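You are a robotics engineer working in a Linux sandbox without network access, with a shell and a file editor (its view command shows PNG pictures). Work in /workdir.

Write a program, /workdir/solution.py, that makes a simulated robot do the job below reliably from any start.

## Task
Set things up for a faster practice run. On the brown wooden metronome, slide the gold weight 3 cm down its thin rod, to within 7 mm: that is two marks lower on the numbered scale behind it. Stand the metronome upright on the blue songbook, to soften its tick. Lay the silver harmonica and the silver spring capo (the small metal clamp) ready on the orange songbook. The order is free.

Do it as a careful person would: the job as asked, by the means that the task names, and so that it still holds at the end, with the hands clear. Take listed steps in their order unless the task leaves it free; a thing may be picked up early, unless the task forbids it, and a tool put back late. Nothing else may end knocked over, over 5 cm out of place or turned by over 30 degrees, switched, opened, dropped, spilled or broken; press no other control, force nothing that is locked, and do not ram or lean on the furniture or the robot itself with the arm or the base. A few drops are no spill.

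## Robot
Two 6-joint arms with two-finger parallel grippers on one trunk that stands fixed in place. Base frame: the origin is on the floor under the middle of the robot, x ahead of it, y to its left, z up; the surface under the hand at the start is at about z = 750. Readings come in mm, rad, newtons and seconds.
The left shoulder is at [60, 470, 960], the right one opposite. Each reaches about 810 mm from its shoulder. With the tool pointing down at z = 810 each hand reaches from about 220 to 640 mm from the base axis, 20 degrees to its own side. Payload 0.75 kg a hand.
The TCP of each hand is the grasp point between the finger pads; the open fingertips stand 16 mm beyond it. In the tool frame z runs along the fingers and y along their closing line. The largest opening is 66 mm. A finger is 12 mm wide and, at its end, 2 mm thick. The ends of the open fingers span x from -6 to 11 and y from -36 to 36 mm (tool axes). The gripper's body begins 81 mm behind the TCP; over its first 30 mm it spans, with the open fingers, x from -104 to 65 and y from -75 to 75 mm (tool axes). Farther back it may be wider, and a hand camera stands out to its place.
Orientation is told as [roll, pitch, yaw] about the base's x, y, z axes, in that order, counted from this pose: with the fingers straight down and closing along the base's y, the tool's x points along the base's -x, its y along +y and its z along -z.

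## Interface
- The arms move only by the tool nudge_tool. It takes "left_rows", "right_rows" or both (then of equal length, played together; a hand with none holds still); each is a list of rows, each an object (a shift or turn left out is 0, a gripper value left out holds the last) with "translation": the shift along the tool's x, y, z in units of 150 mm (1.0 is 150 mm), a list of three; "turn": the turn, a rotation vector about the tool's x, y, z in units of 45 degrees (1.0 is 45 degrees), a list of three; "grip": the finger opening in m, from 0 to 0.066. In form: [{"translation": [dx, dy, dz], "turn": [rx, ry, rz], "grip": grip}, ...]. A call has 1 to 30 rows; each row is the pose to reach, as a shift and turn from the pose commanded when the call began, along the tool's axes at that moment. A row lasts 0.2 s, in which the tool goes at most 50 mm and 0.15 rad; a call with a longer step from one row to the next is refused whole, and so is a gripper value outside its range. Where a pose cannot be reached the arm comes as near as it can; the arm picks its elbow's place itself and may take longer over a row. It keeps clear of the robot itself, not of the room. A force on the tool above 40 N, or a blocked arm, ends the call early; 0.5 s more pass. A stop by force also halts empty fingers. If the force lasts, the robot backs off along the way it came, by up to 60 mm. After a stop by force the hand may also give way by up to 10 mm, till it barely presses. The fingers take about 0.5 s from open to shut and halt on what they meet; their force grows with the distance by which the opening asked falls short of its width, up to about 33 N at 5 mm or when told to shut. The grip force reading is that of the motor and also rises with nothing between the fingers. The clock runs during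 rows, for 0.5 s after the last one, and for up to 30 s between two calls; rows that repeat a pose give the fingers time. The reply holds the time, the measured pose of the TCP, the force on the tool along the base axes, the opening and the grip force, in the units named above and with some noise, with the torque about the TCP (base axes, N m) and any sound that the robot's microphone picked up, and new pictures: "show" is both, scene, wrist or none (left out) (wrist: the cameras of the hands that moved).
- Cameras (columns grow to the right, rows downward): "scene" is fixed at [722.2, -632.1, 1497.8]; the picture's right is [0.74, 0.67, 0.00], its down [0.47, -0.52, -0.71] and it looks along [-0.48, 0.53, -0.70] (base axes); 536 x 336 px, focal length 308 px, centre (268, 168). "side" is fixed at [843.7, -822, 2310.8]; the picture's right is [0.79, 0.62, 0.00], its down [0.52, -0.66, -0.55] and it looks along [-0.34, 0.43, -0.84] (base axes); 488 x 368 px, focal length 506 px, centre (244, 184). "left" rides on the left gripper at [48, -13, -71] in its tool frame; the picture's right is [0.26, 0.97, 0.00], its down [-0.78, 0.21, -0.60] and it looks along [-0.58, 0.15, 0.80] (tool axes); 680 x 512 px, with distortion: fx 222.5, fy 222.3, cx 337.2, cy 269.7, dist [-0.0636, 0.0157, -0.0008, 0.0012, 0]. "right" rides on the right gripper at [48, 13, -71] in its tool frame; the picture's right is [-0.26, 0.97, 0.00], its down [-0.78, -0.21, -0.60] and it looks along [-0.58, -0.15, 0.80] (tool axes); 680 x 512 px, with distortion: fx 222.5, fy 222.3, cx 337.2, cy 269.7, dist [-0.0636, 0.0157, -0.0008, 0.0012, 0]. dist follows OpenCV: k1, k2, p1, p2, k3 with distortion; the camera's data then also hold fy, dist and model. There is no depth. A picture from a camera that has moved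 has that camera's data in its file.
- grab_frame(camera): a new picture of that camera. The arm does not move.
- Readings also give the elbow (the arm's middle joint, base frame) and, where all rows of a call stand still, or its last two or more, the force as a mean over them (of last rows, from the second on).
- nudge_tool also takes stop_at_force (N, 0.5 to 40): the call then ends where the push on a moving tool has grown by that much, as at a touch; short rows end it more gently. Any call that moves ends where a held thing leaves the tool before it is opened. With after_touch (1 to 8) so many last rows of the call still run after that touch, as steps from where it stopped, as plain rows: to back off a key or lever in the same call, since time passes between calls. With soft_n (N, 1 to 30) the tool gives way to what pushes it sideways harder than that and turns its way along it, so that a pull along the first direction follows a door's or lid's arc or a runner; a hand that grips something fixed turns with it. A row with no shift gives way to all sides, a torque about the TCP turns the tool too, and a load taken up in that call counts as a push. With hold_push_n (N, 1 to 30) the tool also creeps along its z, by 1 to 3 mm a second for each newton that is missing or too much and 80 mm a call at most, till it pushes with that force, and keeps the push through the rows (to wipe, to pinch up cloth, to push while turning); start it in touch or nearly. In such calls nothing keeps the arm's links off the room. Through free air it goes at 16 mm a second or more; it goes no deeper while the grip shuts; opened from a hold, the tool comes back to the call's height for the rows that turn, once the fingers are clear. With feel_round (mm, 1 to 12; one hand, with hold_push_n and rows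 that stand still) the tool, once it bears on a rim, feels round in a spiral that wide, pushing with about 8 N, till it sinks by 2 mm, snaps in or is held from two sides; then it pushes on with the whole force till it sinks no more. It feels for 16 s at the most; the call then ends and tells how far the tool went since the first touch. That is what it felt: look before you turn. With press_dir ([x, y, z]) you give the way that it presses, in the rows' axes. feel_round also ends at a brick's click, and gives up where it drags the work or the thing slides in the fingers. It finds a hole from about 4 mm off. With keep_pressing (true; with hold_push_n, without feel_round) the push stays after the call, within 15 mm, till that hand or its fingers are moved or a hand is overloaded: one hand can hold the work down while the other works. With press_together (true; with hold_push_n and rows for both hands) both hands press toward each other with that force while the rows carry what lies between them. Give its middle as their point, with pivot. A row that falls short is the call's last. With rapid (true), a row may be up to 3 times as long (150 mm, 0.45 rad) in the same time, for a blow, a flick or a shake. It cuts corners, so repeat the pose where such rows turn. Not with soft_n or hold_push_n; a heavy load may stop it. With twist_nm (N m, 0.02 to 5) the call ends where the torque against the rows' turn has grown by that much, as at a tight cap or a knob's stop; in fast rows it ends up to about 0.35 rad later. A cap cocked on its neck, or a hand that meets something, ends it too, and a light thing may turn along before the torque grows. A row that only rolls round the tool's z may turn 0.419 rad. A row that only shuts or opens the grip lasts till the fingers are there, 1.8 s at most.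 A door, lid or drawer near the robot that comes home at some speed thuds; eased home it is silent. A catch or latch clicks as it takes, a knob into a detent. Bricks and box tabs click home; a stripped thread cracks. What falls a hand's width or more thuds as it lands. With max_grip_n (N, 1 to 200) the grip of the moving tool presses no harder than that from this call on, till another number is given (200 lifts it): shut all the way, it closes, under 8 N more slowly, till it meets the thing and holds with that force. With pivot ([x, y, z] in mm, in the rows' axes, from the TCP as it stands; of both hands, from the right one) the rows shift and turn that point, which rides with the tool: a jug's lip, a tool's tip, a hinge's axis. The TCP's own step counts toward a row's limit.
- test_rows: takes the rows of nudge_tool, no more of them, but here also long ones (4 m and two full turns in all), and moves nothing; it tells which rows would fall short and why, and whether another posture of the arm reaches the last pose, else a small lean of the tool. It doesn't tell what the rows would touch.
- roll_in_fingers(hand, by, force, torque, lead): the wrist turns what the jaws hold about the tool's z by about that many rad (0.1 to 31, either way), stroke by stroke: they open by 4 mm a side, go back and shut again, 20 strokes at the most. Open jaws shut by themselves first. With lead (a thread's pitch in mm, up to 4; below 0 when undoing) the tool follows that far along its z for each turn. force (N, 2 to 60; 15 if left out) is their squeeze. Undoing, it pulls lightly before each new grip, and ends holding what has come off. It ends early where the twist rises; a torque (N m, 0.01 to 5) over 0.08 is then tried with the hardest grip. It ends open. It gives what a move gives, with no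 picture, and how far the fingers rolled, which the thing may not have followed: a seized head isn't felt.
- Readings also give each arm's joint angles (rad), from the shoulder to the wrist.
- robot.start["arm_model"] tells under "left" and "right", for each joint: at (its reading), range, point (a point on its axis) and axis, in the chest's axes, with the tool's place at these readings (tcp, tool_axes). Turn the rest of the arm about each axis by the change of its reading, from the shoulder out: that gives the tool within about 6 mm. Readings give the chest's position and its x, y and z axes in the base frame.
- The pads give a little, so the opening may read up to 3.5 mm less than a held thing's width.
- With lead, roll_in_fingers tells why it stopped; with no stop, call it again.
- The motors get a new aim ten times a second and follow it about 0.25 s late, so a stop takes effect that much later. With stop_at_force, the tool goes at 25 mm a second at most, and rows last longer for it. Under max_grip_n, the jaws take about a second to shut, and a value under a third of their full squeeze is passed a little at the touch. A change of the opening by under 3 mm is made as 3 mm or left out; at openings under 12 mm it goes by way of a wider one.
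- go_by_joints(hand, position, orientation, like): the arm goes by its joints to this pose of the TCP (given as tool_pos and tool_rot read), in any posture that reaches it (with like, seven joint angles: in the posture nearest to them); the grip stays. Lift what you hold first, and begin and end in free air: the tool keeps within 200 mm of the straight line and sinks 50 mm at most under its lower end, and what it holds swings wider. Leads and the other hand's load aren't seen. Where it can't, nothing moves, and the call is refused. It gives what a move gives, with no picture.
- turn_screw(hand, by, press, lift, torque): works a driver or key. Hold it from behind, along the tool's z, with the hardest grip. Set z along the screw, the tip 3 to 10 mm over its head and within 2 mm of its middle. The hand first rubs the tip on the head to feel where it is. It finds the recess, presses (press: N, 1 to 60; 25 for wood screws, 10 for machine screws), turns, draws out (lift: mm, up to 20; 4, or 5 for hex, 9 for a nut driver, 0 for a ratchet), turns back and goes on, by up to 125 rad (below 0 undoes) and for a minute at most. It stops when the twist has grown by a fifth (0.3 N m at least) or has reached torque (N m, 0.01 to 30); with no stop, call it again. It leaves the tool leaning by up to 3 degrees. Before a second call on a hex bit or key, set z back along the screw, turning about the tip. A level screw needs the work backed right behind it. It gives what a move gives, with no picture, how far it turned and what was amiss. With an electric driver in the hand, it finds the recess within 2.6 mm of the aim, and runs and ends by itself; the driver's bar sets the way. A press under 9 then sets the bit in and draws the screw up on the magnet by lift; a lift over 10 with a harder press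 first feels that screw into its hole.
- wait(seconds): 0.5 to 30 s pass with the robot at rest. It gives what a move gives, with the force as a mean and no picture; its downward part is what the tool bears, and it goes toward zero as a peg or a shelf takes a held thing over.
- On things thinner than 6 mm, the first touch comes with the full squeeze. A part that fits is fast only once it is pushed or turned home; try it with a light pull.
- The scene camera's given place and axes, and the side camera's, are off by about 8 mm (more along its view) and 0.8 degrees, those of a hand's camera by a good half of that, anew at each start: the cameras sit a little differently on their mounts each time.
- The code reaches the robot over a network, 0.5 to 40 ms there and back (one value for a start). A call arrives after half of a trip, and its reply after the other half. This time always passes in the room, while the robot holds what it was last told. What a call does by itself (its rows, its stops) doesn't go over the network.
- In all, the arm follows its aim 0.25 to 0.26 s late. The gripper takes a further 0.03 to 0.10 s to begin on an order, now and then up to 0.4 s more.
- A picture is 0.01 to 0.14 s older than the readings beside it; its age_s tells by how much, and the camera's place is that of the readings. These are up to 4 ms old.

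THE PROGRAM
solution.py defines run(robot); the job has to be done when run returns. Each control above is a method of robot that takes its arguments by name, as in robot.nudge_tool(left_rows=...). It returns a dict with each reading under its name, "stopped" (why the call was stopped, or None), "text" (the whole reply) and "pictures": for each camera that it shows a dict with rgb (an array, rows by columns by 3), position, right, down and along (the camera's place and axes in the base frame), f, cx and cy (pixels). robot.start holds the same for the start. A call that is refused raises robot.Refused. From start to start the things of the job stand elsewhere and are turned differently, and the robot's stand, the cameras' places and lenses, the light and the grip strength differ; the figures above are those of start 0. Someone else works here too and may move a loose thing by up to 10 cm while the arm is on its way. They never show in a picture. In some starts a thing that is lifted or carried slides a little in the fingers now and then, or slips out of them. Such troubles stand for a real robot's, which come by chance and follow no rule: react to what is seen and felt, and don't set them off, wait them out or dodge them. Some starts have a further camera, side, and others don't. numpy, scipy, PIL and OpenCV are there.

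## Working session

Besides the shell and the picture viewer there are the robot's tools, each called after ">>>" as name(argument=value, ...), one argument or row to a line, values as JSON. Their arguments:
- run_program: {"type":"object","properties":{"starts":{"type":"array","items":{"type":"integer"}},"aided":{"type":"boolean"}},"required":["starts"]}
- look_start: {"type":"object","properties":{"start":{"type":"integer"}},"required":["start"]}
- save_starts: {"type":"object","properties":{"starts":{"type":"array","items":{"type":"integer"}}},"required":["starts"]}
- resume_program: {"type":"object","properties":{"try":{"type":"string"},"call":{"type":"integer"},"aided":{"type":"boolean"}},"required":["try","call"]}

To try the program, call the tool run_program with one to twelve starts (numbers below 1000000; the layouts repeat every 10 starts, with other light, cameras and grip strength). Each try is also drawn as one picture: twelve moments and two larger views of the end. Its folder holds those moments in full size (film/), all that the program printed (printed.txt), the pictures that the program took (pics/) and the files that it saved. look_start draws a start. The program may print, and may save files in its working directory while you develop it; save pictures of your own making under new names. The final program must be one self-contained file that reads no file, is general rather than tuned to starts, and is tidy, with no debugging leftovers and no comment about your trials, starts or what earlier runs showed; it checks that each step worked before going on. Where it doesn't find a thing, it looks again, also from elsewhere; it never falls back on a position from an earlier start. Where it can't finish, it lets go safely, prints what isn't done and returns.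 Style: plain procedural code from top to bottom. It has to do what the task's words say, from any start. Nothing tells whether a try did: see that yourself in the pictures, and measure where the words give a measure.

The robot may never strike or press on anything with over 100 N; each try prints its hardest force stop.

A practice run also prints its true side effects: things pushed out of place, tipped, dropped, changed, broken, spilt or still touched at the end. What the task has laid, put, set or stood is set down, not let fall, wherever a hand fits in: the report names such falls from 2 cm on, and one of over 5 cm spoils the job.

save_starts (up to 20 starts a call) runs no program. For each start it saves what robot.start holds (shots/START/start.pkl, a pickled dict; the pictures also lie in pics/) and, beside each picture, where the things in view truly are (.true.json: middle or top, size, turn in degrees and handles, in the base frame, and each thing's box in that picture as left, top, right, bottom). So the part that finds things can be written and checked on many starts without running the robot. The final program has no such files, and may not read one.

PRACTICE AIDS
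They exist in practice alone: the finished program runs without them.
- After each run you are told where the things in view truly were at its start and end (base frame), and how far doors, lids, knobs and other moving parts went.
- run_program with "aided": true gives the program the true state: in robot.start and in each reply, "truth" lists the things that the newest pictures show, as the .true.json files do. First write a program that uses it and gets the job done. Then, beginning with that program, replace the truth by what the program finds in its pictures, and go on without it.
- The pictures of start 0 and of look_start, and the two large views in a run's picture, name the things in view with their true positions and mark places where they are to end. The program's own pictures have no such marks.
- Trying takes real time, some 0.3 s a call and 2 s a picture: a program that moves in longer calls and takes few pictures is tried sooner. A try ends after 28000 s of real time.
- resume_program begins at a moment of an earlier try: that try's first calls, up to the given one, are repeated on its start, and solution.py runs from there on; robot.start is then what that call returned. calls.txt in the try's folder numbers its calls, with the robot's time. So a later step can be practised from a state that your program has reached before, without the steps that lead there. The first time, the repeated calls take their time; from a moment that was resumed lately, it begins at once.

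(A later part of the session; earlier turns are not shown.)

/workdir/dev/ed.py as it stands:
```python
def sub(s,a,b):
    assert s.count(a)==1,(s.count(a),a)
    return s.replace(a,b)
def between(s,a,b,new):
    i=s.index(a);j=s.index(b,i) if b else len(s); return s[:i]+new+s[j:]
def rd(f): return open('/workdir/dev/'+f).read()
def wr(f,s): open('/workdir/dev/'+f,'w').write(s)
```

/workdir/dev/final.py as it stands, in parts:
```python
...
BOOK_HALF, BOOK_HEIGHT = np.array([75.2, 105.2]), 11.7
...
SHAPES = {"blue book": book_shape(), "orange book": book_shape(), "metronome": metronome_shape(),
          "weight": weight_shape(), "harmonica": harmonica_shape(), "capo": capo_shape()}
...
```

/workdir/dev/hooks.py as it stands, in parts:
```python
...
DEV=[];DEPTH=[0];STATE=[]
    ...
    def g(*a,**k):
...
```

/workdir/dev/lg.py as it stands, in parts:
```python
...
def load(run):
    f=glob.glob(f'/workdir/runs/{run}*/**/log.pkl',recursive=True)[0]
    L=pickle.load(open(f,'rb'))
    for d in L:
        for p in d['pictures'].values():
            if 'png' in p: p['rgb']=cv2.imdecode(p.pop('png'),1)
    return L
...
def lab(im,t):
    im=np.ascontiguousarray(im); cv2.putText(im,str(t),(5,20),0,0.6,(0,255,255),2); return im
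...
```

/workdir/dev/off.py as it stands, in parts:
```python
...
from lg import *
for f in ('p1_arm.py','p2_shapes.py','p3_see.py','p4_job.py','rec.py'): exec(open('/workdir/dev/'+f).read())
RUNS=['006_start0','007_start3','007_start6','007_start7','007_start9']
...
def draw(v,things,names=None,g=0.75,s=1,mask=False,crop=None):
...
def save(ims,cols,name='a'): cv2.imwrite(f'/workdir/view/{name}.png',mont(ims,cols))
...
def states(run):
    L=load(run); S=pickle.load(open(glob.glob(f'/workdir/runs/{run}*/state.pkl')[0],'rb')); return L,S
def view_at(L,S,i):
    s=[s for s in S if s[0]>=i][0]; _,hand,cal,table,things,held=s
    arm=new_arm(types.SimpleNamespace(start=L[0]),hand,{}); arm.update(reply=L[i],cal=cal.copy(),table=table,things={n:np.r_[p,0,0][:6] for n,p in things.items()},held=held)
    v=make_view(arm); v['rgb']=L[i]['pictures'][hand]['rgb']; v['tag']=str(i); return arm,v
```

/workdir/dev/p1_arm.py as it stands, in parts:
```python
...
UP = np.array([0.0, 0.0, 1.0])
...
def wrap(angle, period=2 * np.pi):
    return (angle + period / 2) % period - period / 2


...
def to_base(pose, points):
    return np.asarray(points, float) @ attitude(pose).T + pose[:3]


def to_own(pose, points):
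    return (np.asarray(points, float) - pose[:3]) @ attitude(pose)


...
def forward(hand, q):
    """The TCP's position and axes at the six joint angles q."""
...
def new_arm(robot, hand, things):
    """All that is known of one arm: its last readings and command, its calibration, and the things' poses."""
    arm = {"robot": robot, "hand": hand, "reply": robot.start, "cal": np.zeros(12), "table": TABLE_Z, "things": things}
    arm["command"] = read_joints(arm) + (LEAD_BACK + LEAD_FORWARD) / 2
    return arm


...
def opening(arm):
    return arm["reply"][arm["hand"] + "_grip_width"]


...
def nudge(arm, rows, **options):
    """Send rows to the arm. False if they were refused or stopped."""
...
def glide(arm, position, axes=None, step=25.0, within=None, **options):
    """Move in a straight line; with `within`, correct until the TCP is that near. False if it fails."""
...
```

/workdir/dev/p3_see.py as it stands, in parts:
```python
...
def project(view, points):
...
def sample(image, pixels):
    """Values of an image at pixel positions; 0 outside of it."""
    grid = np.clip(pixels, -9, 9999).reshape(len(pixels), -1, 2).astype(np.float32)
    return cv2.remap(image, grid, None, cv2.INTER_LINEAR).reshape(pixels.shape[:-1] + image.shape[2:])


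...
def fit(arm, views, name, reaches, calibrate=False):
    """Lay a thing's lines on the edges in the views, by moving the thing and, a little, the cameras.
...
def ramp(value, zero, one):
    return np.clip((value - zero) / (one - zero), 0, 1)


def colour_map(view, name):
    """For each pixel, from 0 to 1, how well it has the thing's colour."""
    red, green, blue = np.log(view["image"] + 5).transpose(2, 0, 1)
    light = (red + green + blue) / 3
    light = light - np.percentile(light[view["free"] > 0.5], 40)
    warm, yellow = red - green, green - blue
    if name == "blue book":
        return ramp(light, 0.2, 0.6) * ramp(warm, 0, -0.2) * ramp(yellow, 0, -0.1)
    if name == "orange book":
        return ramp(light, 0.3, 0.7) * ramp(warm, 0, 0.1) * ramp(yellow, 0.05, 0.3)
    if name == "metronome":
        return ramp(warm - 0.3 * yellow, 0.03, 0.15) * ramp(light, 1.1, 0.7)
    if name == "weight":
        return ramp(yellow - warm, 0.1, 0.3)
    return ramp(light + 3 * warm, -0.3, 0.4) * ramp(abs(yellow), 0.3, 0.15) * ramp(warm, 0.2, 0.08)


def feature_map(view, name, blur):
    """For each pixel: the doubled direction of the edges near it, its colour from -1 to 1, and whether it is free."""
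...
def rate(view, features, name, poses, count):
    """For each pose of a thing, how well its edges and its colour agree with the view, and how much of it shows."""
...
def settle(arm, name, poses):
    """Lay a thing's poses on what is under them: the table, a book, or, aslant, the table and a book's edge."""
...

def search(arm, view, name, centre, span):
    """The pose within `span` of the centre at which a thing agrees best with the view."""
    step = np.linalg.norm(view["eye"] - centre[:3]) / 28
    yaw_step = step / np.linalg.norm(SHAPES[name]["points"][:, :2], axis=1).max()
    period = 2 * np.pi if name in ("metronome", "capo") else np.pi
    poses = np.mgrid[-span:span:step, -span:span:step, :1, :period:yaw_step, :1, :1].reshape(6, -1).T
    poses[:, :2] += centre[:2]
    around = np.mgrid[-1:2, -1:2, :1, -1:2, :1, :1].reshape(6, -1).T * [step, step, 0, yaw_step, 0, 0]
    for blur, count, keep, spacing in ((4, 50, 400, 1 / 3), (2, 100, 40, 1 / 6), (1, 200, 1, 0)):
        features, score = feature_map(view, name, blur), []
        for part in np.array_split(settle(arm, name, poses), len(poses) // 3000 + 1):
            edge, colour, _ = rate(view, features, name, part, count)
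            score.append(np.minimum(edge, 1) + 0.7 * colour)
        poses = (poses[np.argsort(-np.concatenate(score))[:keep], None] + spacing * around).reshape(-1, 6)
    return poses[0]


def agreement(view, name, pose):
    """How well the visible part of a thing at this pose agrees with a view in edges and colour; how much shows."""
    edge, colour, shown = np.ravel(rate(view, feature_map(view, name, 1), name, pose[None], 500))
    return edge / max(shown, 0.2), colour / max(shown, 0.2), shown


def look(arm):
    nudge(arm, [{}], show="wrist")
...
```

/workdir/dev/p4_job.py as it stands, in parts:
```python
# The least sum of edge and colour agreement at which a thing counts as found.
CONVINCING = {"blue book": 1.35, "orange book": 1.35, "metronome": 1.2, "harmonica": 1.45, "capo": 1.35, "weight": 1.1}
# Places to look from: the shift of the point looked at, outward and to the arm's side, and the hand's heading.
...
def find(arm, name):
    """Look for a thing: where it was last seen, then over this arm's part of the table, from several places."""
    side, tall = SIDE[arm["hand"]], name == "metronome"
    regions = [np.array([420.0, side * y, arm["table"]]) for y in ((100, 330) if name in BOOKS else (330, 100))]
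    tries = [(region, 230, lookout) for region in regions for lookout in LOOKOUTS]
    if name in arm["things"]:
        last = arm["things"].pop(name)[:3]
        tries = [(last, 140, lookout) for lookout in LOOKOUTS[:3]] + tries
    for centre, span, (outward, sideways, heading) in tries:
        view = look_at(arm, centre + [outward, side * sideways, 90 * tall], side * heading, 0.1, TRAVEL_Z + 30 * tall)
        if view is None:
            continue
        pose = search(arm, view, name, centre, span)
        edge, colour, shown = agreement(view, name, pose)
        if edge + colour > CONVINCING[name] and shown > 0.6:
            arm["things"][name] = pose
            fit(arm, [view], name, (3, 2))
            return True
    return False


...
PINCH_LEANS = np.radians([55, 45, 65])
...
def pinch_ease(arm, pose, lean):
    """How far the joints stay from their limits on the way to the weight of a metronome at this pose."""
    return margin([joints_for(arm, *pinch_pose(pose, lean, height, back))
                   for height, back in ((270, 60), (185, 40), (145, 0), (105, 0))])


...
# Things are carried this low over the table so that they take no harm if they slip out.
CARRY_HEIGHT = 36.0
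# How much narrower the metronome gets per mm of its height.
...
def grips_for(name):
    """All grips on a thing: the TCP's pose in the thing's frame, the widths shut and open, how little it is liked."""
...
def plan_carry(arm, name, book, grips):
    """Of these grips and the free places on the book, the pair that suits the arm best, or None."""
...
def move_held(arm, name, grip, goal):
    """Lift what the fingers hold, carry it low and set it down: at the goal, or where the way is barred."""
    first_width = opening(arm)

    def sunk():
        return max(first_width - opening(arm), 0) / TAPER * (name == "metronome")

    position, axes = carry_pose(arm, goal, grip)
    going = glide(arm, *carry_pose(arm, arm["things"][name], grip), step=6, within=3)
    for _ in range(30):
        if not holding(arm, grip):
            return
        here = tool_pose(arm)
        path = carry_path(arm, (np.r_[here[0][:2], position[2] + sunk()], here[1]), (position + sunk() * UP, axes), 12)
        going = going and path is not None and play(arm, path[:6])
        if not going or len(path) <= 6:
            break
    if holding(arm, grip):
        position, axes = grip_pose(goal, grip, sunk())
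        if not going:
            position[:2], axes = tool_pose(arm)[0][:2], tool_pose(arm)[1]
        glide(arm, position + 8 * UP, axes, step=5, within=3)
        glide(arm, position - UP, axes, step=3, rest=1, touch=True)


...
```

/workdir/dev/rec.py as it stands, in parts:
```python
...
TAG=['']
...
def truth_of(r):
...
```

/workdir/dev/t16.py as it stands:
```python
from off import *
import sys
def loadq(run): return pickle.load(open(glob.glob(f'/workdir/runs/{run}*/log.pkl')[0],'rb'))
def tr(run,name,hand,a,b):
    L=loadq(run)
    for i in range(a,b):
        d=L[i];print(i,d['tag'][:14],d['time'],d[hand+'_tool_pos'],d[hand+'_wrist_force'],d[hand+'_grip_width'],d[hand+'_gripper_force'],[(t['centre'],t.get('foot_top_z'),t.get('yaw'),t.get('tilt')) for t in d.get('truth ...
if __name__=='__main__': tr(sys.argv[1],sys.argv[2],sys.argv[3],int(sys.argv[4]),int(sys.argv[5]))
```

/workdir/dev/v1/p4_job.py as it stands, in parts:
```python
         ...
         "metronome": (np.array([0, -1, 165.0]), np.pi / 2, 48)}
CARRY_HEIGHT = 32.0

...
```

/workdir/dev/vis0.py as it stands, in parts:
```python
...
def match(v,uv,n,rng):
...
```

```bash
cd /workdir/dev; cat > t20.py <<'E'
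from off import *
ims=[]
for run in ['008_start0']+[f'009_start{s}' for s in (1,3,4,5,6,7,8,9)]:
    L,S=states(run)
    I=[s[0] for s in S if L[s[0]]['tag']=='track metronome']
    i=I[-1]; arm,v=view_at(L,S,i); m=arm['things']['metronome']; fit(arm,[v],'metronome',(3,2))
    def col(P):
        lg=np.log(sample(v['image'],project(v,to_base(m,P)))+5); return np.median(np.c_[lg.mean(1),lg[:,0]-lg[:,1],lg[:,1]-lg[:,2]],0)
    print(run[-1],'weight',col([[x,-32,112+z] for x in (-3,0,3) for z in (-4,0,3)]),'scale',col([[x,-21.4,z] for x in (-8,8) for z in (80,90,140,175,185)]),'wood',col([[x,-21,z] for x in (-22,22) for z in (80,100,120)]))
    u=project(v,to_base(m,[[0,-29,120]]))[0].astype(int); ims.append(lab(cv2.resize(v['rgb'][u[1]-70:u[1]+70,u[0]-50:u[0]+50,::-1],None,fx=1.5,fy=1.5),run[-1]))
save(ims,9)
E
python3 t20.py
```

```text
0 weight [3.94 0.13 0.58] scale [ 5.5  -0.05  0.02] wood [4.31 0.36 0.29]
1 weight [3.4  0.22 0.86] scale [5.05 0.03 0.12] wood [3.61 0.4  0.36]
3 weight [3.89 0.2  0.55] scale [5.31 0.05 0.06] wood [4.01 0.39 0.21]
4 weight [3.24 0.18 0.73] scale [4.95 0.07 0.11] wood [3.5  0.47 0.27]
5 weight [3.41 0.2  0.86] scale [4.86 0.02 0.1 ] wood [3.29 0.39 0.3 ]
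6 weight [3.15 0.22 0.73] scale [4.98 0.06 0.12] wood [3.42 0.49 0.4 ]
7 weight [3.68 0.23 0.89] scale [5.27 0.05 0.16] wood [3.78 0.43 0.38]
8 weight [3.05 0.24 0.97] scale [4.73 0.   0.08] wood [3.02 0.42 0.32]
9 weight [3.73 0.14 0.52] scale [ 5.09 -0.07 -0.02] wood [3.78 0.28 0.12]
```

View /workdir/view/a.png

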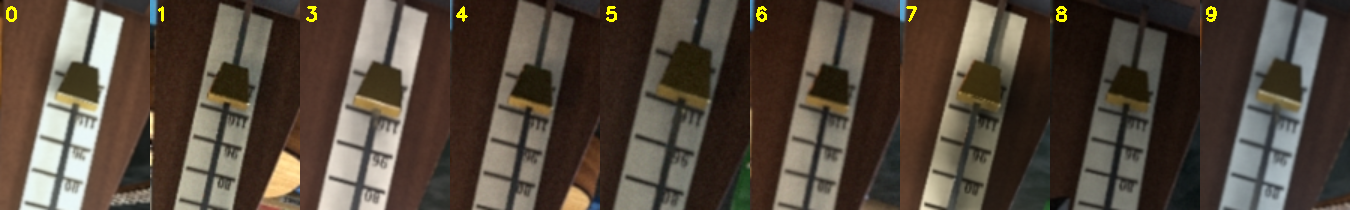

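```bash
cd /workdir/dev; python3 - <<'E'
from ed import *
s=rd('p3_see.py'); s=sub(s,'ramp(yellow - warm, 0.1, 0.3)','ramp(yellow - warm, 0.15, 0.35)'); wr('p3_see.py',s)
s=rd('p4_job.py'); s=sub(s,'{"blue book": 1.35, "orange book": 1.35, "metronome": 1.2, "harmonica": 1.45, "capo": 1.35, "weight": 1.1}','{"blue book": 1.25, "orange book": 1.25, "metronome": 1.1, "harmonica": 1.45, "capo": 1.35, "weight": 0.95}'); wr('p4_job.py',s)
E
sh mk.sh; cat > t21.py <<'E'
from off import *
for s in range(10):
    L=pickle.load(open(glob.glob('/workdir/runs/00%s_start%d/log.pkl'%('9' if s else '8',s))[0],'rb'))
    T={}
    for d in L[:30]:
        for n,p in truth_of(d).items(): T.setdefault(n,p)
    out=[]
    for hand,names,book in (('right',('capo','harmonica'),'orange book'),('left',('metronome',),'blue book')):
        arm=new_arm(types.SimpleNamespace(start=L[0]),hand,T)
        for n in names:
            t=time.time(); pl=plan_carry(arm,n,book,grips_for(n)); g,goal=pl
            out.append('%s c%.1f at %s yaw%d %.1fs'%(n[:4],g['cost'],to_own(T[book],goal[:3])[:2].round(),np.degrees(wrap(goal[3]-T[book][3])),time.time()-t)); T[n]=goal
    print(s,' | '.join(out),'ease',[round(float(pinch_ease(arm,goal,l)),2) for l in PINCH_LEANS])
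E
python3 t21.py
```

```text
0 capo c0.0 at [  8. -23.] yaw0 0.4s | harm c0.0 at [-0. 40.] yaw-180 0.5s | metr c0.4 at [0. 0.] yaw-81 0.2s ease [0.29, 0.24, 0.42]
1 capo c0.0 at [-8. 23.] yaw-180 0.3s | harm c0.0 at [  0. -40.] yaw0 0.4s | metr c0.4 at [0. 0.] yaw0 0.2s ease [0.57, 0.52, 0.56]
2 capo c0.0 at [ 8. 57.] yaw0 0.3s | harm c0.0 at [  0. -40.] yaw-180 0.4s | metr c0.4 at [0. 0.] yaw90 0.2s ease [0.51, 0.46, 0.58]
3 capo c0.0 at [ -8. -57.] yaw-180 0.4s | harm c0.0 at [ 0. 40.] yaw-180 0.5s | metr c0.0 at [0. 0.] yaw-90 0.2s ease [0.46, 0.39, 0.57]
4 capo c0.0 at [-8. 23.] yaw-180 0.3s | harm c0.0 at [ -0. -40.] yaw0 0.5s | metr c0.0 at [0. 0.] yaw-180 0.2s ease [0.7, 0.61, 0.56]
5 capo c0.0 at [ -8. -57.] yaw-180 0.3s | harm c0.0 at [-0. 40.] yaw0 0.5s | metr c0.0 at [0. 0.] yaw-180 0.2s ease [0.59, 0.51, 0.55]
6 capo c0.0 at [-8. 23.] yaw-180 0.3s | harm c0.0 at [  0. -40.] yaw0 0.5s | metr c0.4 at [0. 0.] yaw-180 0.2s ease [0.55, 0.58, 0.49]
7 capo c0.0 at [  8. -23.] yaw0 0.3s | harm c0.0 at [-0. 40.] yaw-180 0.5s | metr c0.0 at [0. 0.] yaw-180 0.2s ease [0.41, 0.43, 0.38]
8 capo c0.0 at [-8. 23.] yaw-180 0.3s | harm c0.0 at [  0. -40.] yaw0 0.5s | metr c0.0 at [0. 0.] yaw0 0.2s ease [0.63, 0.66, 0.59]
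9 capo c0.0 at [  8. -23.] yaw0 0.4s | harm c0.0 at [-0. 40.] yaw-180 0.5s | metr c0.8 at [0. 0.] yaw-90 0.2s ease [0.45, 0.41, 0.57]
```

>>> run_program(
  starts=[2,5,8,9],
  aided=true,
)

```text
start 2: the program ran to its end; ended at 355 s after 182 calls; force stops 0; side effects: none; picture: runs/010_start2/film.png
truly, at the start (base frame, mm): harmonica middle [543.0, -265.0, 760.0], turned -127.0 degrees; songbook middle [455.0, -120.0, 756.0], turned 87.0 degrees; metronome middle [457.0, 391.0, 861.0], turned 99.0 degrees; songbook middle [502.0, 129.0, 756.0], turned 101.0 degrees; ukulele capo middle [384.0, -279.0, 755.0], turned 101.0 degrees; capo lever middle [372.0, -253.0, 755.0], turned to 0.0 degrees (shut 0.0, open -24.0); metronome winding key middle [438.0, 459.0, 800.0], turned to 0.0 degrees (shut 0.0, open 2880.0); spruce ukulele a string middle [723.0, -97.0, 816.0], slid to 0.0 (shut 0.0, open 3.0); spruce ukulele e string middle [734.0, -97.0, 816.0], slid to 0.0 (shut 0.0, open 3.0); spruce ukulele c string middle [745.0, -97.0, 816.0], slid to 0.0 (shut 0.0, open 3.0); instrument cleaner spray trigger middle [744.0, 560.0, 930.0], turned to -0.0 degrees (shut 0.0, open 20.0)
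truly, at the end (base frame, mm): harmonica middle [498.0, -121.0, 772.0], turned -93.0 degrees; songbook middle [457.0, -120.0, 756.0], turned 87.0 degrees; metronome weight middle [497.0, 159.0, 876.0], slid to -28.6 (shut -45.0, open 15.0); metronome middle [502.0, 130.0, 873.0], turned -169.0 degrees; songbook middle [502.0, 129.0, 756.0], turned 101.0 degrees; ukulele capo middle [416.0, -129.0, 767.0], turned 88.0 degrees
truly, parts that move: capo lever turns from 0 (shut) to -24 (open) degrees: 0 at the start, 0 to 0 on the way, 0 at the end; metronome winding key turns from 0 (shut) to 2880 (open) degrees: 0 at the start, 0 to 0 on the way, 0 at the end; spruce ukulele a string slides from 0 (shut) to 3 (open) mm: 0 at the start, 0 to 0 on the way, 0 at the end; spruce ukulele e string slides from 0 (shut) to 3 (open) mm: 0 at the start, 0 to 0 on the way, 0 at the end; spruce ukulele c string slides from 0 (shut) to 3 (open) mm: 0 at the start, 0 to 0 on the way, 0 at the end; instrument cleaner spray trigger turns from 0 (shut) to 20 (open) degrees: -0 at the start, -0 to -0 on the way, -0 at the end; spruce ukulele g string slides from 0 (shut) to 3 (open) mm: 0 at the start, 0 to 0 on the way, 0 at the end; spruce ukulele a string tuning peg turns from 0 (shut) to 360 (open) degrees: 0 at the start, 0 to 0 on the way, 0 at the end
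Done.

start 5: the program ran to its end; ended at 364 s after 187 calls; force stops 0; side effects: none; picture: runs/010_start5/film.png
truly, at the start (base frame, mm): harmonica middle [448.0, -348.0, 760.0], turned -160.0 degrees; songbook middle [390.0, -76.0, 756.0], turned -105.0 degrees; metronome weight middle [477.0, 408.0, 893.0], slid to -0.0 (shut -45.0, open 15.0); metronome middle [506.0, 409.0, 861.0], turned -88.0 degrees; songbook middle [406.0, 114.0, 756.0], turned 90.0 degrees; ukulele capo middle [417.0, -249.0, 755.0], turned 37.0 degrees; metronome winding key middle [517.0, 339.0, 800.0], turned to 0.0 degrees (shut 0.0, open 2880.0); metronome pendulum middle [477.0, 408.0, 779.0], turned to -0.0 degrees (shut -32.0, open 32.0); capo lever middle [435.0, -228.0, 755.0], turned to 0.0 degrees (shut 0.0, open -24.0); instrument cleaner spray middle [700.0, 580.0, 862.0], turned -78.0 degrees
truly, at the end (base frame, mm): harmonica middle [430.0, -86.0, 772.0], turned -104.0 degrees; songbook middle [390.0, -76.0, 756.0], turned -105.0 degrees; metronome weight middle [380.0, 113.0, 874.0], slid to -30.6 (shut -45.0, open 15.0); metronome middle [409.0, 114.0, 873.0], turned -89.0 degrees; songbook middle [406.0, 114.0, 756.0], turned 90.0 degrees; ukulele capo middle [344.0, -81.0, 767.0], turned 75.0 degrees; metronome pendulum middle [380.0, 113.0, 791.0], turned to 0.1 degrees (shut -32.0, open 32.0)
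truly, parts that move: metronome weight slides from -45 (shut) to 15 (open) mm: -0 at the start, -30.6 to -0 on the way, -30.6 at the end; metronome winding key turns from 0 (shut) to 2880 (open) degrees: 0 at the start, 0 to 0 on the way, 0 at the end; metronome pendulum turns from -32 (shut) to 32 (open) degrees: -0 at the start, -1.5 to 0.6 on the way, 0.1 at the end; capo lever turns from 0 (shut) to -24 (open) degrees: 0 at the start, 0 to 0 on the way, 0 at the end; spruce ukulele a string slides from 0 (shut) to 3 (open) mm: 0 at the start, 0 to 0 on the way, 0 at the end; spruce ukulele e string slides from 0 (shut) to 3 (open) mm: 0 at the start, 0 to 0 on the way, 0 at the end; spruce ukulele c string slides from 0 (shut) to 3 (open) mm: 0 at the start, 0 to 0 on the way, 0 at the end; spruce ukulele g string slides from 0 (shut) to 3 (open) mm: 0 at the start, 0 to 0 on the way, 0 at the end
Done.

start 8: the program ran to its end; ended at 362 s after 182 calls; force stops 0; side effects: none; picture: runs/010_start8/film.png
truly, at the start (base frame, mm): harmonica middle [445.0, -248.0, 760.0], turned 112.0 degrees; songbook middle [351.0, -100.0, 756.0], turned 88.0 degrees; metronome weight middle [326.0, 367.0, 893.0], slid to -0.0 (shut -45.0, open 15.0); metronome middle [355.0, 366.0, 861.0], turned -91.0 degrees; songbook middle [352.0, 108.0, 756.0], turned -80.0 degrees; ukulele capo middle [321.0, -281.0, 755.0], turned -78.0 degrees; metronome winding key middle [362.0, 296.0, 800.0], turned to 0.0 degrees (shut 0.0, open 2880.0); metronome pendulum middle [326.0, 367.0, 779.0], turned to -0.0 degrees (shut -32.0, open 32.0); capo lever middle [334.0, -307.0, 755.0], turned to 0.0 degrees (shut 0.0, open -24.0); spruce ukulele a string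 middle [623.0, -47.0, 816.0], slid to 0.0 (shut 0.0, open 3.0); spruce ukulele e string middle [634.0, -47.0, 816.0], slid to 0.0 (shut 0.0, open 3.0); spruce ukulele c string middle [645.0, -47.0, 816.0], slid to 0.0 (shut 0.0, open 3.0); spruce ukulele g string middle [656.0, -47.0, 816.0], slid to 0.0 (shut 0.0, open 3.0); spruce ukulele a string tuning peg middle [598.0, -277.0, 774.0], turned to 0.0 degrees (shut 0.0, open 360.0); spruce ukulele middle [640.0, -39.0, 787.0], turned 180.0 degrees; spruce ukulele e string tuning peg middle [598.0, -311.0, 765.0], turned to 0.0 degrees (shut 0.0, open 360.0)
truly, at the end (base frame, mm): harmonica middle [390.0, -101.0, 772.0], turned 88.0 degrees; songbook middle [351.0, -100.0, 756.0], turned 88.0 degrees; metronome weight middle [330.0, 106.0, 875.0], slid to -29.5 (shut -45.0, open 15.0); metronome middle [359.0, 110.0, 873.0], turned -81.0 degrees; songbook middle [352.0, 108.0, 756.0], turned -80.0 degrees; ukulele capo middle [316.0, -82.0, 767.0], turned -92.0 degrees; metronome pendulum middle [330.0, 105.0, 791.0], turned to -0.2 degrees (shut -32.0, open 32.0); spruce ukulele e string tuning peg middle [598.0, -311.0, 765.0], turned to 0.0 degrees (shut 0.0, open 360.0); instrument cleaner spray middle [650.0, 580.0, 862.0], turned -78.0 degrees; spruce ukulele a string tuning peg middle [598.0, -277.0, 774.0], turned to 0.0 degrees (shut 0.0, open 360.0)
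truly, parts that move: metronome weight slides from -45 (shut) to 15 (open) mm: -0 at the start, -29.5 to -0 on the way, -29.5 at the end; metronome winding key turns from 0 (shut) to 2880 (open) degrees: 0 at the start, 0 to 0 on the way, 0 at the end; metronome pendulum turns from -32 (shut) to 32 (open) degrees: -0 at the start, -2.1 to 0.5 on the way, -0.2 at the end; capo lever turns from 0 (shut) to -24 (open) degrees: 0 at the start, 0 to 0 on the way, 0 at the end; spruce ukulele a string slides from 0 (shut) to 3 (open) mm: 0 at the start, 0 to 0 on the way, 0 at the end; spruce ukulele e string slides from 0 (shut) to 3 (open) mm: 0 at the start, 0 to 0 on the way, 0 at the end; spruce ukulele c string slides from 0 (shut) to 3 (open) mm: 0 at the start, 0 to 0 on the way, 0 at the end; spruce ukulele g string slides from 0 (shut) to 3 (open) mm: 0 at the start, 0 to 0 on the way, 0 at the end
Done.

start 9: the program ran to its end; ended at 349 s after 179 calls; force stops 0; side effects: none; picture: runs/010_start9/film.png
truly, at the start (base frame, mm): harmonica middle [401.0, -328.0, 760.0], turned 89.0 degrees; songbook middle [466.0, -142.0, 756.0], turned 4.0 degrees; metronome weight middle [369.0, 336.0, 893.0], slid to -0.0 (shut -45.0, open 15.0); metronome middle [397.0, 328.0, 861.0], turned -106.0 degrees; songbook middle [464.0, 69.0, 756.0], turned -83.0 degrees; ukulele capo middle [331.0, -356.0, 755.0], turned -77.0 degrees; metronome winding key middle [386.0, 258.0, 800.0], turned to 0.0 degrees (shut 0.0, open 2880.0); metronome pendulum middle [369.0, 336.0, 779.0], turned to -0.0 degrees (shut -32.0, open 32.0); capo lever middle [343.0, -382.0, 755.0], turned to 0.0 degrees (shut 0.0, open -24.0); spruce ukulele a string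 middle [673.0, -97.0, 816.0], slid to 0.0 (shut 0.0, open 3.0); spruce ukulele e string middle [684.0, -97.0, 816.0], slid to 0.0 (shut 0.0, open 3.0); spruce ukulele c string middle [695.0, -97.0, 816.0], slid to 0.0 (shut 0.0, open 3.0); spruce ukulele g string middle [706.0, -97.0, 816.0], slid to 0.0 (shut 0.0, open 3.0); spruce ukulele a string tuning peg middle [648.0, -327.0, 774.0], turned to 0.0 degrees (shut 0.0, open 360.0); spruce ukulele middle [690.0, -89.0, 787.0], turned 180.0 degrees
truly, at the end (base frame, mm): harmonica middle [464.0, -101.0, 772.0], turned -175.0 degrees; songbook middle [466.0, -142.0, 756.0], turned 4.0 degrees; metronome weight middle [456.0, 98.0, 876.0], slid to -28.5 (shut -45.0, open 15.0); metronome middle [465.0, 70.0, 873.0], turned -164.0 degrees; songbook middle [464.0, 69.0, 756.0], turned -83.0 degrees; ukulele capo middle [453.0, -181.0, 767.0], turned 2.0 degrees; capo lever middle [480.0, -173.0, 767.0], turned to 0.0 degrees (shut 0.0, open -24.0)
truly, parts that move: metronome weight slides from -45 (shut) to 15 (open) mm: -0 at the start, -28.5 to 0.2 on the way, -28.5 at the end; metronome winding key turns from 0 (shut) to 2880 (open) degrees: 0 at the start, 0 to 0 on the way, 0 at the end; metronome pendulum turns from -32 (shut) to 32 (open) degrees: -0 at the start, -0.8 to 0.6 on the way, 0 at the end; capo lever turns from 0 (shut) to -24 (open) degrees: 0 at the start, 0 to 0 on the way, 0 at the end; spruce ukulele a string slides from 0 (shut) to 3 (open) mm: 0 at the start, 0 to 0 on the way, 0 at the end; spruce ukulele e string slides from 0 (shut) to 3 (open) mm: 0 at the start, 0 to 0 on the way, 0 at the end; spruce ukulele c string slides from 0 (shut) to 3 (open) mm: 0 at the start, 0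 to 0 on the way, 0 at the end; spruce ukulele g string slides from 0 (shut) to 3 (open) mm: 0 at the start, 0 to 0 on the way, 0 at the end
Done.
```

```bash
cd /workdir/dev; cat > an.py <<'E'
import pickle,glob,sys,re,numpy as np
def one(p):
    L=pickle.load(open(p+'/log.pkl','rb')); D=open(p+'/dev.txt').read().split('\n'); out=[]
    ev=[]
    for k,l in enumerate(D):
        m=re.match(r' *\[(\d+)\] (\w+) (.*?) -> (\S*)',l)
        if l.startswith('STOP'): ev.append('STOP'+l[5:8]+('slip' if 'left the tool' in l else ' '+l[8:110]))
        elif m and m[4] in('False','None') and m[2] in('track','find','glide','swing','pinch','find_weight','take','carry','calibrate','plan_carry'):
            ev.append('%s:%s %s'%(m[1],m[2],m[3][:5])+(D[k+1].split('->')[-1].strip() if m[2]=='track' else ''))
    H={}
    for d in L:
        if d['tag'].startswith('move_held') and 'truth' in d:
            n=d['tag'].split()[1]; h='left' if n=='metronome' else 'right'
            t=[t for t in d['truth'] if t['name'].endswith(n)]
            if t: H.setdefault(n,[]).append((t[0]['foot_top_z'][0]-750,t[0].get('tilt',0),d[h+'_wrist_force'][2]))
    for n,h in H.items():
        h=np.array(h); out.append('%s h%d..%d end%d tilt%d F%d'%(n[:3],h[1:-3,0].min() if len(h)>4 else -1,h[:,0].max(),h[-1,0]-12,h[:,1].max(),h[-1,2]))
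    F=[round(d[('left' if 'metronome' in d['tag'] else 'right')+'_wrist_force'][2]) for d in L if d['tag'].startswith('take') and d['args'].get('touch') is None and d['args'].get('max_grip_n')]
    W=['%s/%d'%(m[1],float(m[2])) for l in D for m in [re.search(r'set_grip 0 -> (\d+\.\d)\d* ([\d.]+)',l)] if m]
    ag=[float(re.search(r'\(([-\d.]+)',D[k+1])[1]) for k,l in enumerate(D) if re.match(r' *\[\d+\] track .* -> ok',l)]
    print(p.split('/')[-1],len(L),open(p+'/printed.txt').read().strip()[-60:],'|',' ; '.join(out),'| grips',*W,'Fz',F,'minedge',min(ag or [0]),'|',*ev)
for a in sys.argv[1:]:
    for p in sorted(glob.glob('/workdir/runs/%s*'%a),key=lambda p:(p[:17],len(p),p)): one(p)
E
python3 an.py 010
```

```text
010_start2 183 Done. | cap h29..33 end-2 tilt1 F13 ; har h35..43 end0 tilt1 F10 ; met h12..41 end0 tilt1 F0 | grips 26.3/31 27.2/31 48.9/31 17.8/9 Fz [14, 10, 9] minedge 0.49 |
010_start5 188 Done. | cap h32..42 end-2 tilt1 F7 ; har h17..45 end4 tilt1 F0 ; met h33..40 end0 tilt3 F8 | grips 25.2/32 27.0/33 47.9/33 18.0/10 Fz [9, 6, 3] minedge 0.53 | 56:take harmo 60:track harmo(0.02,-0.06,1.00)
010_start8 183 Done. | cap h16..37 end2 tilt1 F4 ; har h33..37 end0 tilt1 F13 ; met h35..40 end0 tilt1 F8 | grips 26.5/20 27.2/20 51.0/21 17.5/10 Fz [3, 3, 13] minedge 0.51 | 163:take metro 166:track metro(0.37,0.55,1.00)
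010_start9 180 Done. | cap h14..36 end-1 tilt1 F2 ; har h15..42 end1 tilt1 F0 ; met h15..41 end2 tilt1 F-1 | grips 25.5/29 27.0/29 49.6/29 17.7/10 Fz [5, 6, 10] minedge 0.7 |
```

View /workdir/runs/010_start2/film.png

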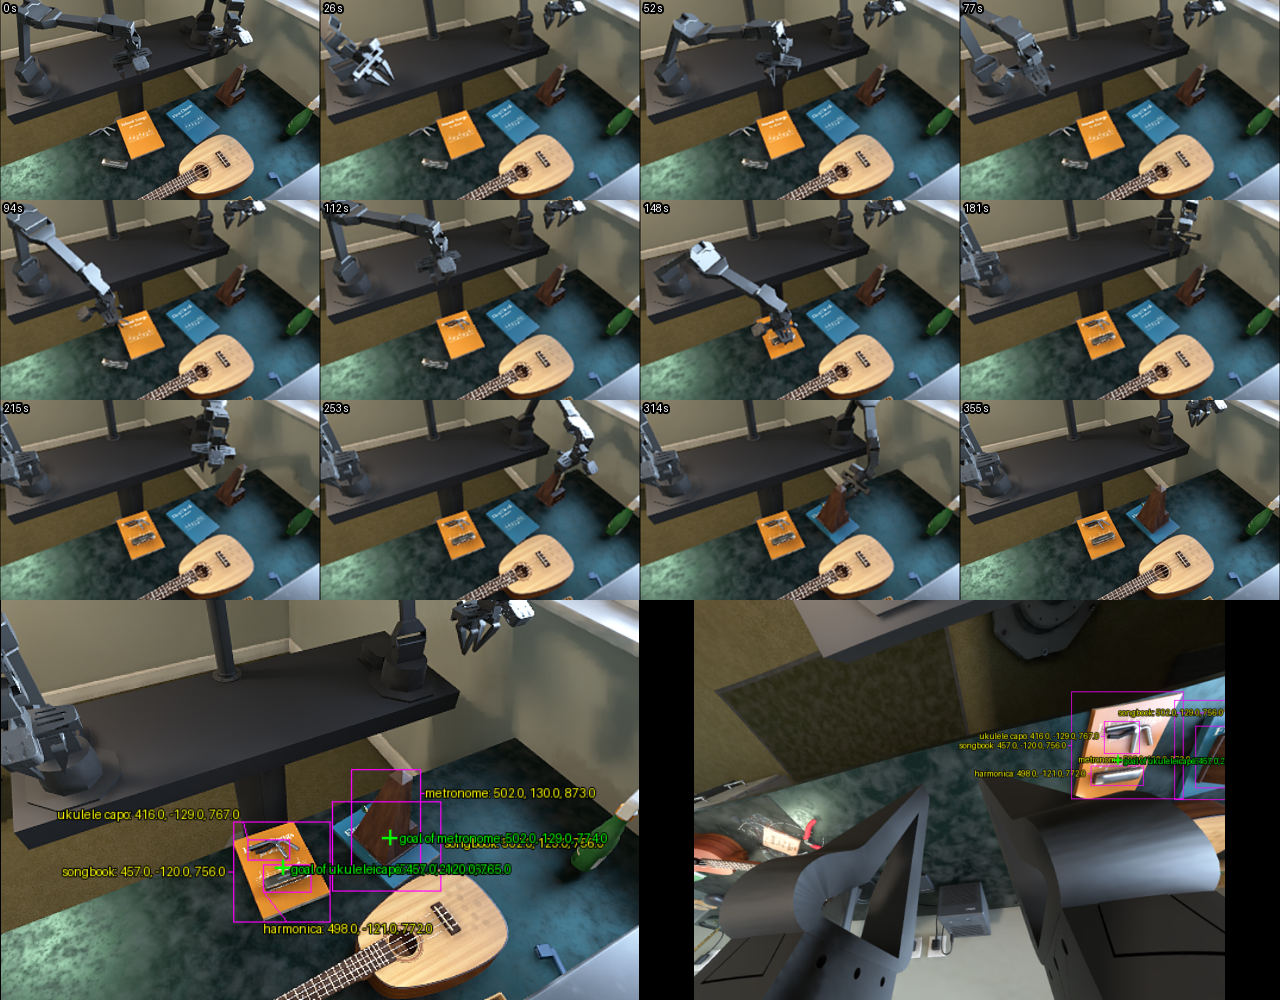

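```bash
cd /workdir/dev; sed -n '/bring  blue\|bring blue/,$p' ../runs/010_start8/dev.txt | grep -v -e 'swing  -> True' -e glide | cut -c1-130 | awk '/slide_weight/{f=1} f' | sed -n '14,42p'; python3 - <<'E'
from t16 import *
for run in ('010_start2','010_start5','010_start8','010_start9'):
    L=loadq(run);H={}
    for d in L:
        if d['tag'].startswith('move_held'):
            n=d['tag'].split()[1];t=[t for t in d['truth'] if t['name'].endswith(n)]
            if t: H.setdefault(n[:3],[]).append(int(t[0]['foot_top_z'][0]-750))
    print(H)
E
```

```text
    [152] agreement metronome -> (0.54,0.68,0.61) 
  [152] set_grip 0 -> 17.50 10.2
 [154] set_grip 34.00 -> 34.50 0.0
 [157] find_weight  -> [  0. -29. 113.] 
  [157] track metronome -> ok [373.4 114.2 760.8] -82.1
   [158] agreement metronome -> (0.75,0.84,0.71) 
[159] bring blue book -> () 
 [159] find blue book -> True [362.8 110.  749.1] 99.4
  [161] agreement blue book -> (0.91,0.60,0.97) 
 [161] find metronome -> True [368.3 112.3 760.8] 98.7
  [163] agreement metronome -> (0.64,0.64,1.00) 
 [163] carry metronome blue book -> True 
  [163] plan_carry metronome blue book -> (grip[  0.   2. 181.] w48 c0.0,[362.84 109.98 760.78   3.31   0.     0.  ]) 
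  [163] take metronome -> False 
   [166] track metronome -> None [368.3 112.3 760.8] 98.7
    [167] agreement metronome -> (0.37,0.55,1.00) 
  [167] set_grip 66.00 -> 66.00 0.1
 [169] find blue book -> True [362.3 109.9 749.1] 99.4
  [172] agreement blue book -> (0.94,0.60,0.94) 
 [172] find metronome -> True [368.6 113.4 760.8] -81.5
  [174] agreement metronome -> (0.84,0.55,1.00) 
[175] bring orange book -> () 
 [175] find orange book -> True [345.4 -98.9 750.1] 88.0
  [177] agreement orange book -> (1.05,0.95,0.99) 
 [177] find capo -> True [ 325.2 -104.1  761.8] -91.9
  [179] agreement capo -> (0.87,0.96,1.00) 
 [179] find harmonica -> True [383.3 -99.6 761.8] 86.0
  [181] agreement harmonica -> (0.88,0.99,1.00) 
{'cap': [27, 30, 33, 29, 29, 13, 10], 'har': [23, 35, 43, 40, 34, 18, 12], 'met': [24, 36, 41, 35, 35, 36, 34, 34, 24, 12, 12, 18, 12]}
{'cap': [27, 32, 38, 42, 37, 19, 10], 'har': [30, 38, 38, 45, 36, 35, 35, 19, 17, 17, 18, 16], 'met': [27, 36, 38, 36, 40, 33, 31, 16, 12]}
{'cap': [33, 37, 34, 32, 16, 16, 16, 16, 14], 'har': [32, 37, 33, 33, 15, 12], 'met': [27, 39, 40, 37, 35, 34, 17, 12]}
{'cap': [31, 36, 34, 34, 34, 33, 32, 14, 14, 13, 12, 11], 'har': [32, 37, 42, 37, 36, 35, 35, 34, 17, 15, 16, 16, 13], 'met': [29, 38, 41, 37, 38, 35, 18, 15, 15, 19, 14]}
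```

```bash
cd /workdir/dev; python3 - <<'E'
from ed import *
s=rd('p3_see.py')
s=between(s,'def search(','def agreement(','''def search(arm, view, name, centre, span):
    """The pose within `span` of the centre at which a thing agrees best with the view."""
    step = np.linalg.norm(view["eye"] - centre[:3]) / 28
    yaw_step = step / np.linalg.norm(SHAPES[name]["points"][:, :2], axis=1).max()
    period = 2 * np.pi if name in ("metronome", "capo") else np.pi
    grid = np.mgrid[-span:span:step, -span:span:step, :1, :period:yaw_step, :1, :1].T.reshape(-1, 6)
    grid[:, :2] += centre[:2]
    around = np.mgrid[-1:2, -1:2, :1, -1:2, :1, :1].T.reshape(-1, 6) * [step, step, 0, yaw_step, 0, 0]
    stages = [(feature_map(view, name, blur), *stage)
              for blur, *stage in ((4, 50, 120, 1 / 3), (2, 100, 20, 1 / 6), (1, 200, 3, 1 / 12), (1, 500, 1, 0))]
    winners = []
    for poses in np.array_split(grid, 8 if name == "metronome" else 4):
        for features, count, keep, spacing in stages:
            parts = np.array_split(settle(arm, name, poses), len(poses) // 3000 + 1)
            edge, colour, _ = np.concatenate([rate(view, features, name, part, count) for part in parts], 1)
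            score = np.minimum(edge, 1) + 0.7 * colour
            poses = (poses[np.argsort(-score)[:keep], None] + spacing * around).reshape(-1, 6)
        winners.append((score.max(), poses[0]))
    WIN[:]=winners
    return max(winners, key=lambda winner: winner[0])[1]


WIN=[]
''')
wr('p3_see.py',s)
s=rd('p4_job.py'); s=sub(s,'CARRY_HEIGHT = 36.0','CARRY_HEIGHT = 32.0')
s=sub(s,'''        glide(arm, position + 8 * UP, axes, step=5, within=3)
        glide(arm, position - UP, axes, step=3, rest=1, touch=True)''','''        glide(arm, position + 9 * UP, axes, step=4, rest=1)
        glide(arm, position - 2 * UP, axes, step=3, rest=1, touch=True)''')
wr('p4_job.py',s)
E
cat > t22.py <<'E'
from off import *
ims=[]
for run in sys.argv[1:]:
    L,S=states(run); seen=set()
    for i,hand,cal,table,things,held in S:
        if L[i]['tag']!='find metronome' or 'metronome' not in things: continue
        key=(tuple(np.round(things['metronome']/[30,30,5,.3,9,9][:len(things['metronome'])])),i//25)
        if key in seen: continue
        seen.add(key)
        arm,v=view_at(L,S,i); p=arm['things']['metronome']; T=truth_of(L[i])['metronome']
        t=time.time(); q=search(arm,v,'metronome',p,140)
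        good=max([w[0] for w in WIN if abs(wrap(w[1][3]-T[3]))<.2]+[0]); bad=max([(w[0],wrap(w[1][3]-T[3])) for w in WIN if abs(wrap(w[1][3]-T[3]))>.4])
        e=to_own(q,v['eye'])
        print(run[2:3]+run[9:],i,'book' if T[2]>755 else 'tabl','good %.2f bad %.2f at %4d'%(good,bad[0],np.degrees(bad[1])),'eye',e.round(),np.array(agreement(v,'metronome',q)),'%.1fs'%(time.time()-t),'<<<' if good-bad[0]<.1 else '')
E
(python3 t22.py 008_start0 009_start{1,2,3,4,5,6} > o1.txt & python3 t22.py 009_start{7,8,9} 010_start{2,5,8,9} > o2.txt; wait); cat o1.txt o2.txt | sort -k5 -n | awk '{d=$5-$7; print d, $0}' | sort -n | cut -d' ' -f2- | head -14; cat o1.txt o2.txt | wc -l
```

```text
05 127 tabl good 1.04 bad 1.02 at -176 eye [  76. -158.  377.] [0.8  0.9  0.73] 3.3s <<<
95 108 tabl good 1.05 bad 1.02 at -176 eye [  77. -156.  381.] [0.8  0.9  0.73] 3.2s <<<
08 163 book good 1.15 bad 1.11 at -178 eye [ -8. -48. 359.] [0.76 0.55 1.  ] 3.6s <<<
99 140 book good 1.12 bad 1.00 at  -85 eye [ 65. -43. 357.] [0.69 0.78 0.91] 3.0s 
80 131 book good 1.23 bad 1.08 at  178 eye [  -1. -105.  367.] [0.86 0.53 1.  ] 3.5s 
92 137 tabl good 1.31 bad 1.15 at  -90 eye [-37. 103. 377.] [0.72 0.93 0.96] 3.2s 
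02 112 tabl good 1.31 bad 1.14 at  -90 eye [-38. 103. 378.] [0.72 0.94 0.96] 3.3s 
09 146 book good 1.10 bad 0.93 at -177 eye [ 65. -40. 355.] [0.67 0.78 0.91] 3.4s 
08 174 book good 1.24 bad 1.06 at -178 eye [-10. -55. 365.] [0.84 0.56 1.  ] 3.4s 
08 136 book good 1.28 bad 1.09 at -179 eye [-13. -55. 367.] [0.82 0.66 1.  ] 3.5s 
96 128 book good 1.31 bad 1.12 at  179 eye [-19. -62. 383.] [0.83 0.68 1.  ] 2.8s 
94 165 book good 1.37 bad 1.17 at -179 eye [  1. -59. 377.] [0.85 0.75 1.  ] 3.5s 
80 105 tabl good 1.19 bad 0.98 at  178 eye [  9.   6. 386.] [0.72 0.95 0.86] 3.6s 
97 136 book good 1.25 bad 1.04 at  175 eye [-24. -55. 370.] [0.75 0.71 1.  ] 2.7s 
36
```

```bash
cd /workdir/dev; cat > t14.py <<'E'
from off import *
ims=[];cm=[]
for run,i in (('010_start5',127),('010_start8',163),('009_start9',140),('008_start0',131)):
    L,S=states(run); arm,v=view_at(L,S,i); p=arm['things']['metronome']; q=search(arm,v,'metronome',p,140)
    ims.append(draw(v,{'metronome':q},s=1.5,crop=340,mask=True))
    w=dict(v); w['rgb']=np.dstack([(colour_map(v,'metronome')*255).astype(np.uint8)]*3); cm.append(draw(w,{'metronome':q},s=1.5,crop=340,g=1))
save(ims+cm,4)
E
python3 t14.py
```

```text
(no output)
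```

View /workdir/view/a.png

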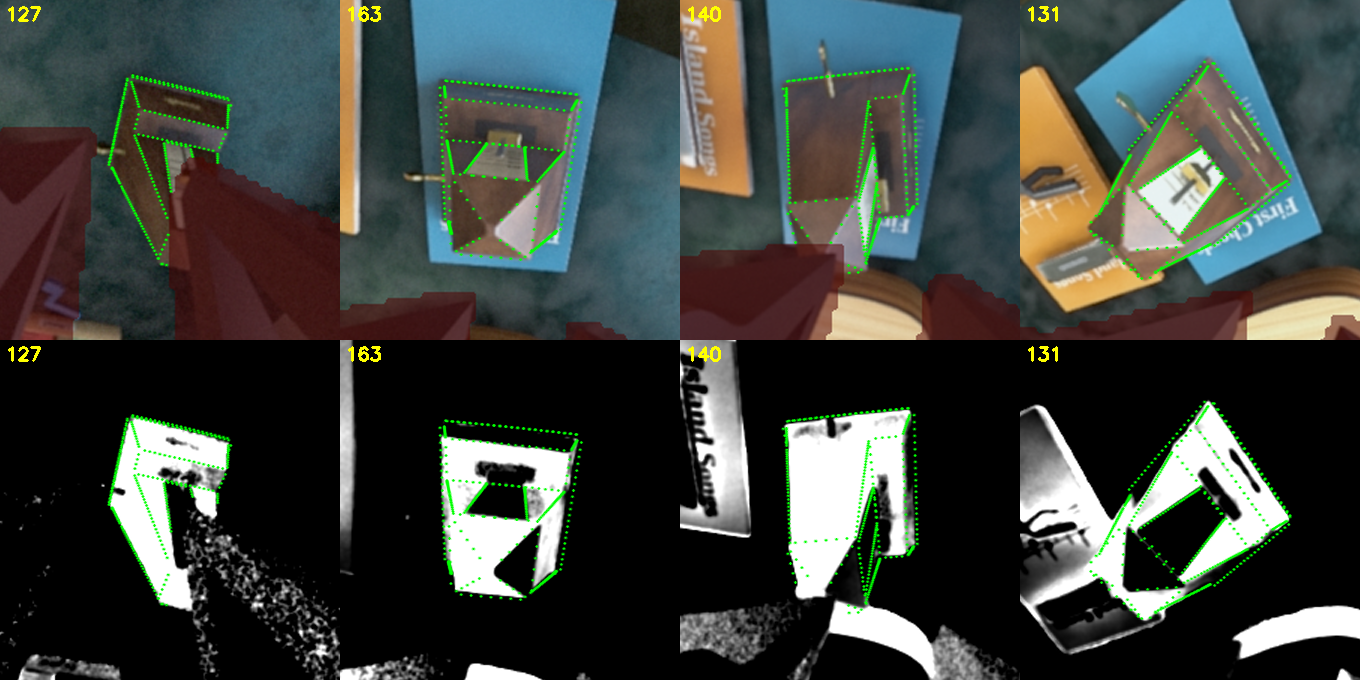

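```bash
cd /workdir/dev; python3 - <<'E'
from ed import *
s=rd('p2_shapes.py')
s=between(s,'    wood = [line for s','    pale = ','''    wood = [line for s in (-1, 1) for line in (
        [(s * 55, -38, 10), (s * 20, -17, 190)], [(s * 55, 38, 10), (s * 20, 5, 190)],
        [(s * 43, 5, 70), (s * 18, -9, 200)], [(s * 43, -5, 70), (s * 18, -3, 200)],
        [(s * 4, 39.5, 70), (s * 4, 10.5, 200)], [(s * 9, 39.5, 70), (s * 9, 10.5, 200)],
        [(s * 40, 53, 10), (s * 25, 30, 115)], [(s * 32, -21.5, 70), (s * 18, -21.5, 160)])]
''')
wr('p2_shapes.py',s)
E
(python3 t22.py 008_start0 009_start{1,2,3,4,5,6} > o1.txt & python3 t22.py 009_start{7,8,9} 010_start{2,5,8,9} > o2.txt; wait); cat o1.txt o2.txt | awk '{d=$5-$7; print d, $0}' | sort -n | cut -d' ' -f2- | head -10
```

```text
05 127 tabl good 1.03 bad 0.95 at  -89 eye [  76. -158.  377.] [0.8  0.87 0.73] 3.6s <<<
95 108 tabl good 1.04 bad 0.96 at  -87 eye [  77. -156.  381.] [0.8  0.88 0.73] 2.7s <<<
08 163 book good 1.19 bad 1.06 at -178 eye [ -8. -49. 359.] [0.72 0.67 1.  ] 3.6s 
92 137 tabl good 1.30 bad 1.15 at  -90 eye [-37. 103. 377.] [0.72 0.91 0.96] 3.0s 
02 112 tabl good 1.30 bad 1.13 at  -90 eye [-38. 103. 378.] [0.72 0.92 0.96] 3.1s 
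80 105 tabl good 1.21 bad 1.03 at  178 eye [  9.   6. 386.] [0.72 0.99 0.86] 4.0s 
99 140 book good 1.21 bad 0.98 at  -86 eye [ 65. -43. 357.] [0.69 0.91 0.91] 2.8s 
92 183 tabl good 1.49 bad 1.25 at   89 eye [ 10.  59. 378.] [0.86 0.91 1.  ] 2.7s 
92 161 tabl good 1.50 bad 1.25 at   88 eye [  9.  56. 374.] [0.86 0.92 1.  ] 2.8s 
80 131 book good 1.22 bad 0.96 at  178 eye [  -1. -105.  367.] [0.86 0.51 1.  ] 4.2s 
```

```bash
cd /workdir/dev; python3 - <<'E'
from ed import *
s=rd('p3_see.py'); s=sub(s,'    WIN[:]=winners\n',''); s=sub(s,'WIN=[]\n',''); s=s.replace('\n\n\n\ndef agreement','\n\n\ndef agreement').replace('[1]\n\n\ndef agreement','[1]\n\n\ndef agreement'); wr('p3_see.py',s)
s=rd('p4_job.py'); s=sub(s,'shown > 0.6','shown > 0.8'); s=sub(s,'90 * tall]','120 * tall]'); wr('p4_job.py',s)
E
grep -n -A4 "return max(winners" p3_see.py
cat > drop.py <<'E'

# ---------------------------------------------------------------- dev: let go near the book's edge, to test the recovery
_play=play; DROPPED=set(); RNG=[None]
def play(arm,path,**k):
    t=TAG[0].split()
    if t[:1]==['move_held'] and t[1] not in DROPPED and not k:
        name=t[1]; book=arm['things']['blue book' if name=='metronome' else 'orange book']
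        RNG[0]=RNG[0] or np.random.default_rng(int(abs(arm['robot'].start['right_tool_pos'][0])*10))
        d=arm.setdefault('d'+name,RNG[0].uniform(*((-5,60) if name=='metronome' else (-5,42))))
        for i,q in enumerate(path):
            p=abs(to_own(book,forward(arm['hand'],q+arm['cal'][:6])[0])[:2])
            if np.linalg.norm(np.maximum(p-BOOK_HALF,0))+min(max(p-BOOK_HALF),0)<d:
                DROPPED.add(name); _play(arm,path[:i+1]); nudge(arm,[{'grip':min(opening(arm)+16,66)/1000},{},{}]); DEV.append('DROP %s %.0f'%(name,d)); return False
    return _play(arm,path,**k)
E
cat > mk.sh <<'E'
cd /workdir/dev
cat p1_arm.py p2_shapes.py p3_see.py p4_job.py > final.py
if [ "$1" = final ]; then cp final.py ../solution.py; else cat final.py rec.py hooks.py $1 > ../solution.py; fi
python3 -m pyflakes final.py 2>/dev/null; python3 -c "import ast;ast.parse(open('/workdir/solution.py').read())"
E
sh mk.sh drop.py
```

```text
268:    return max(winners, key=lambda winner: winner[0])[1]
269-
270-
271-def agreement(view, name, pose):
272-    """How well the visible part of a thing at this pose agrees with a view in edges and colour; how much shows."""
```

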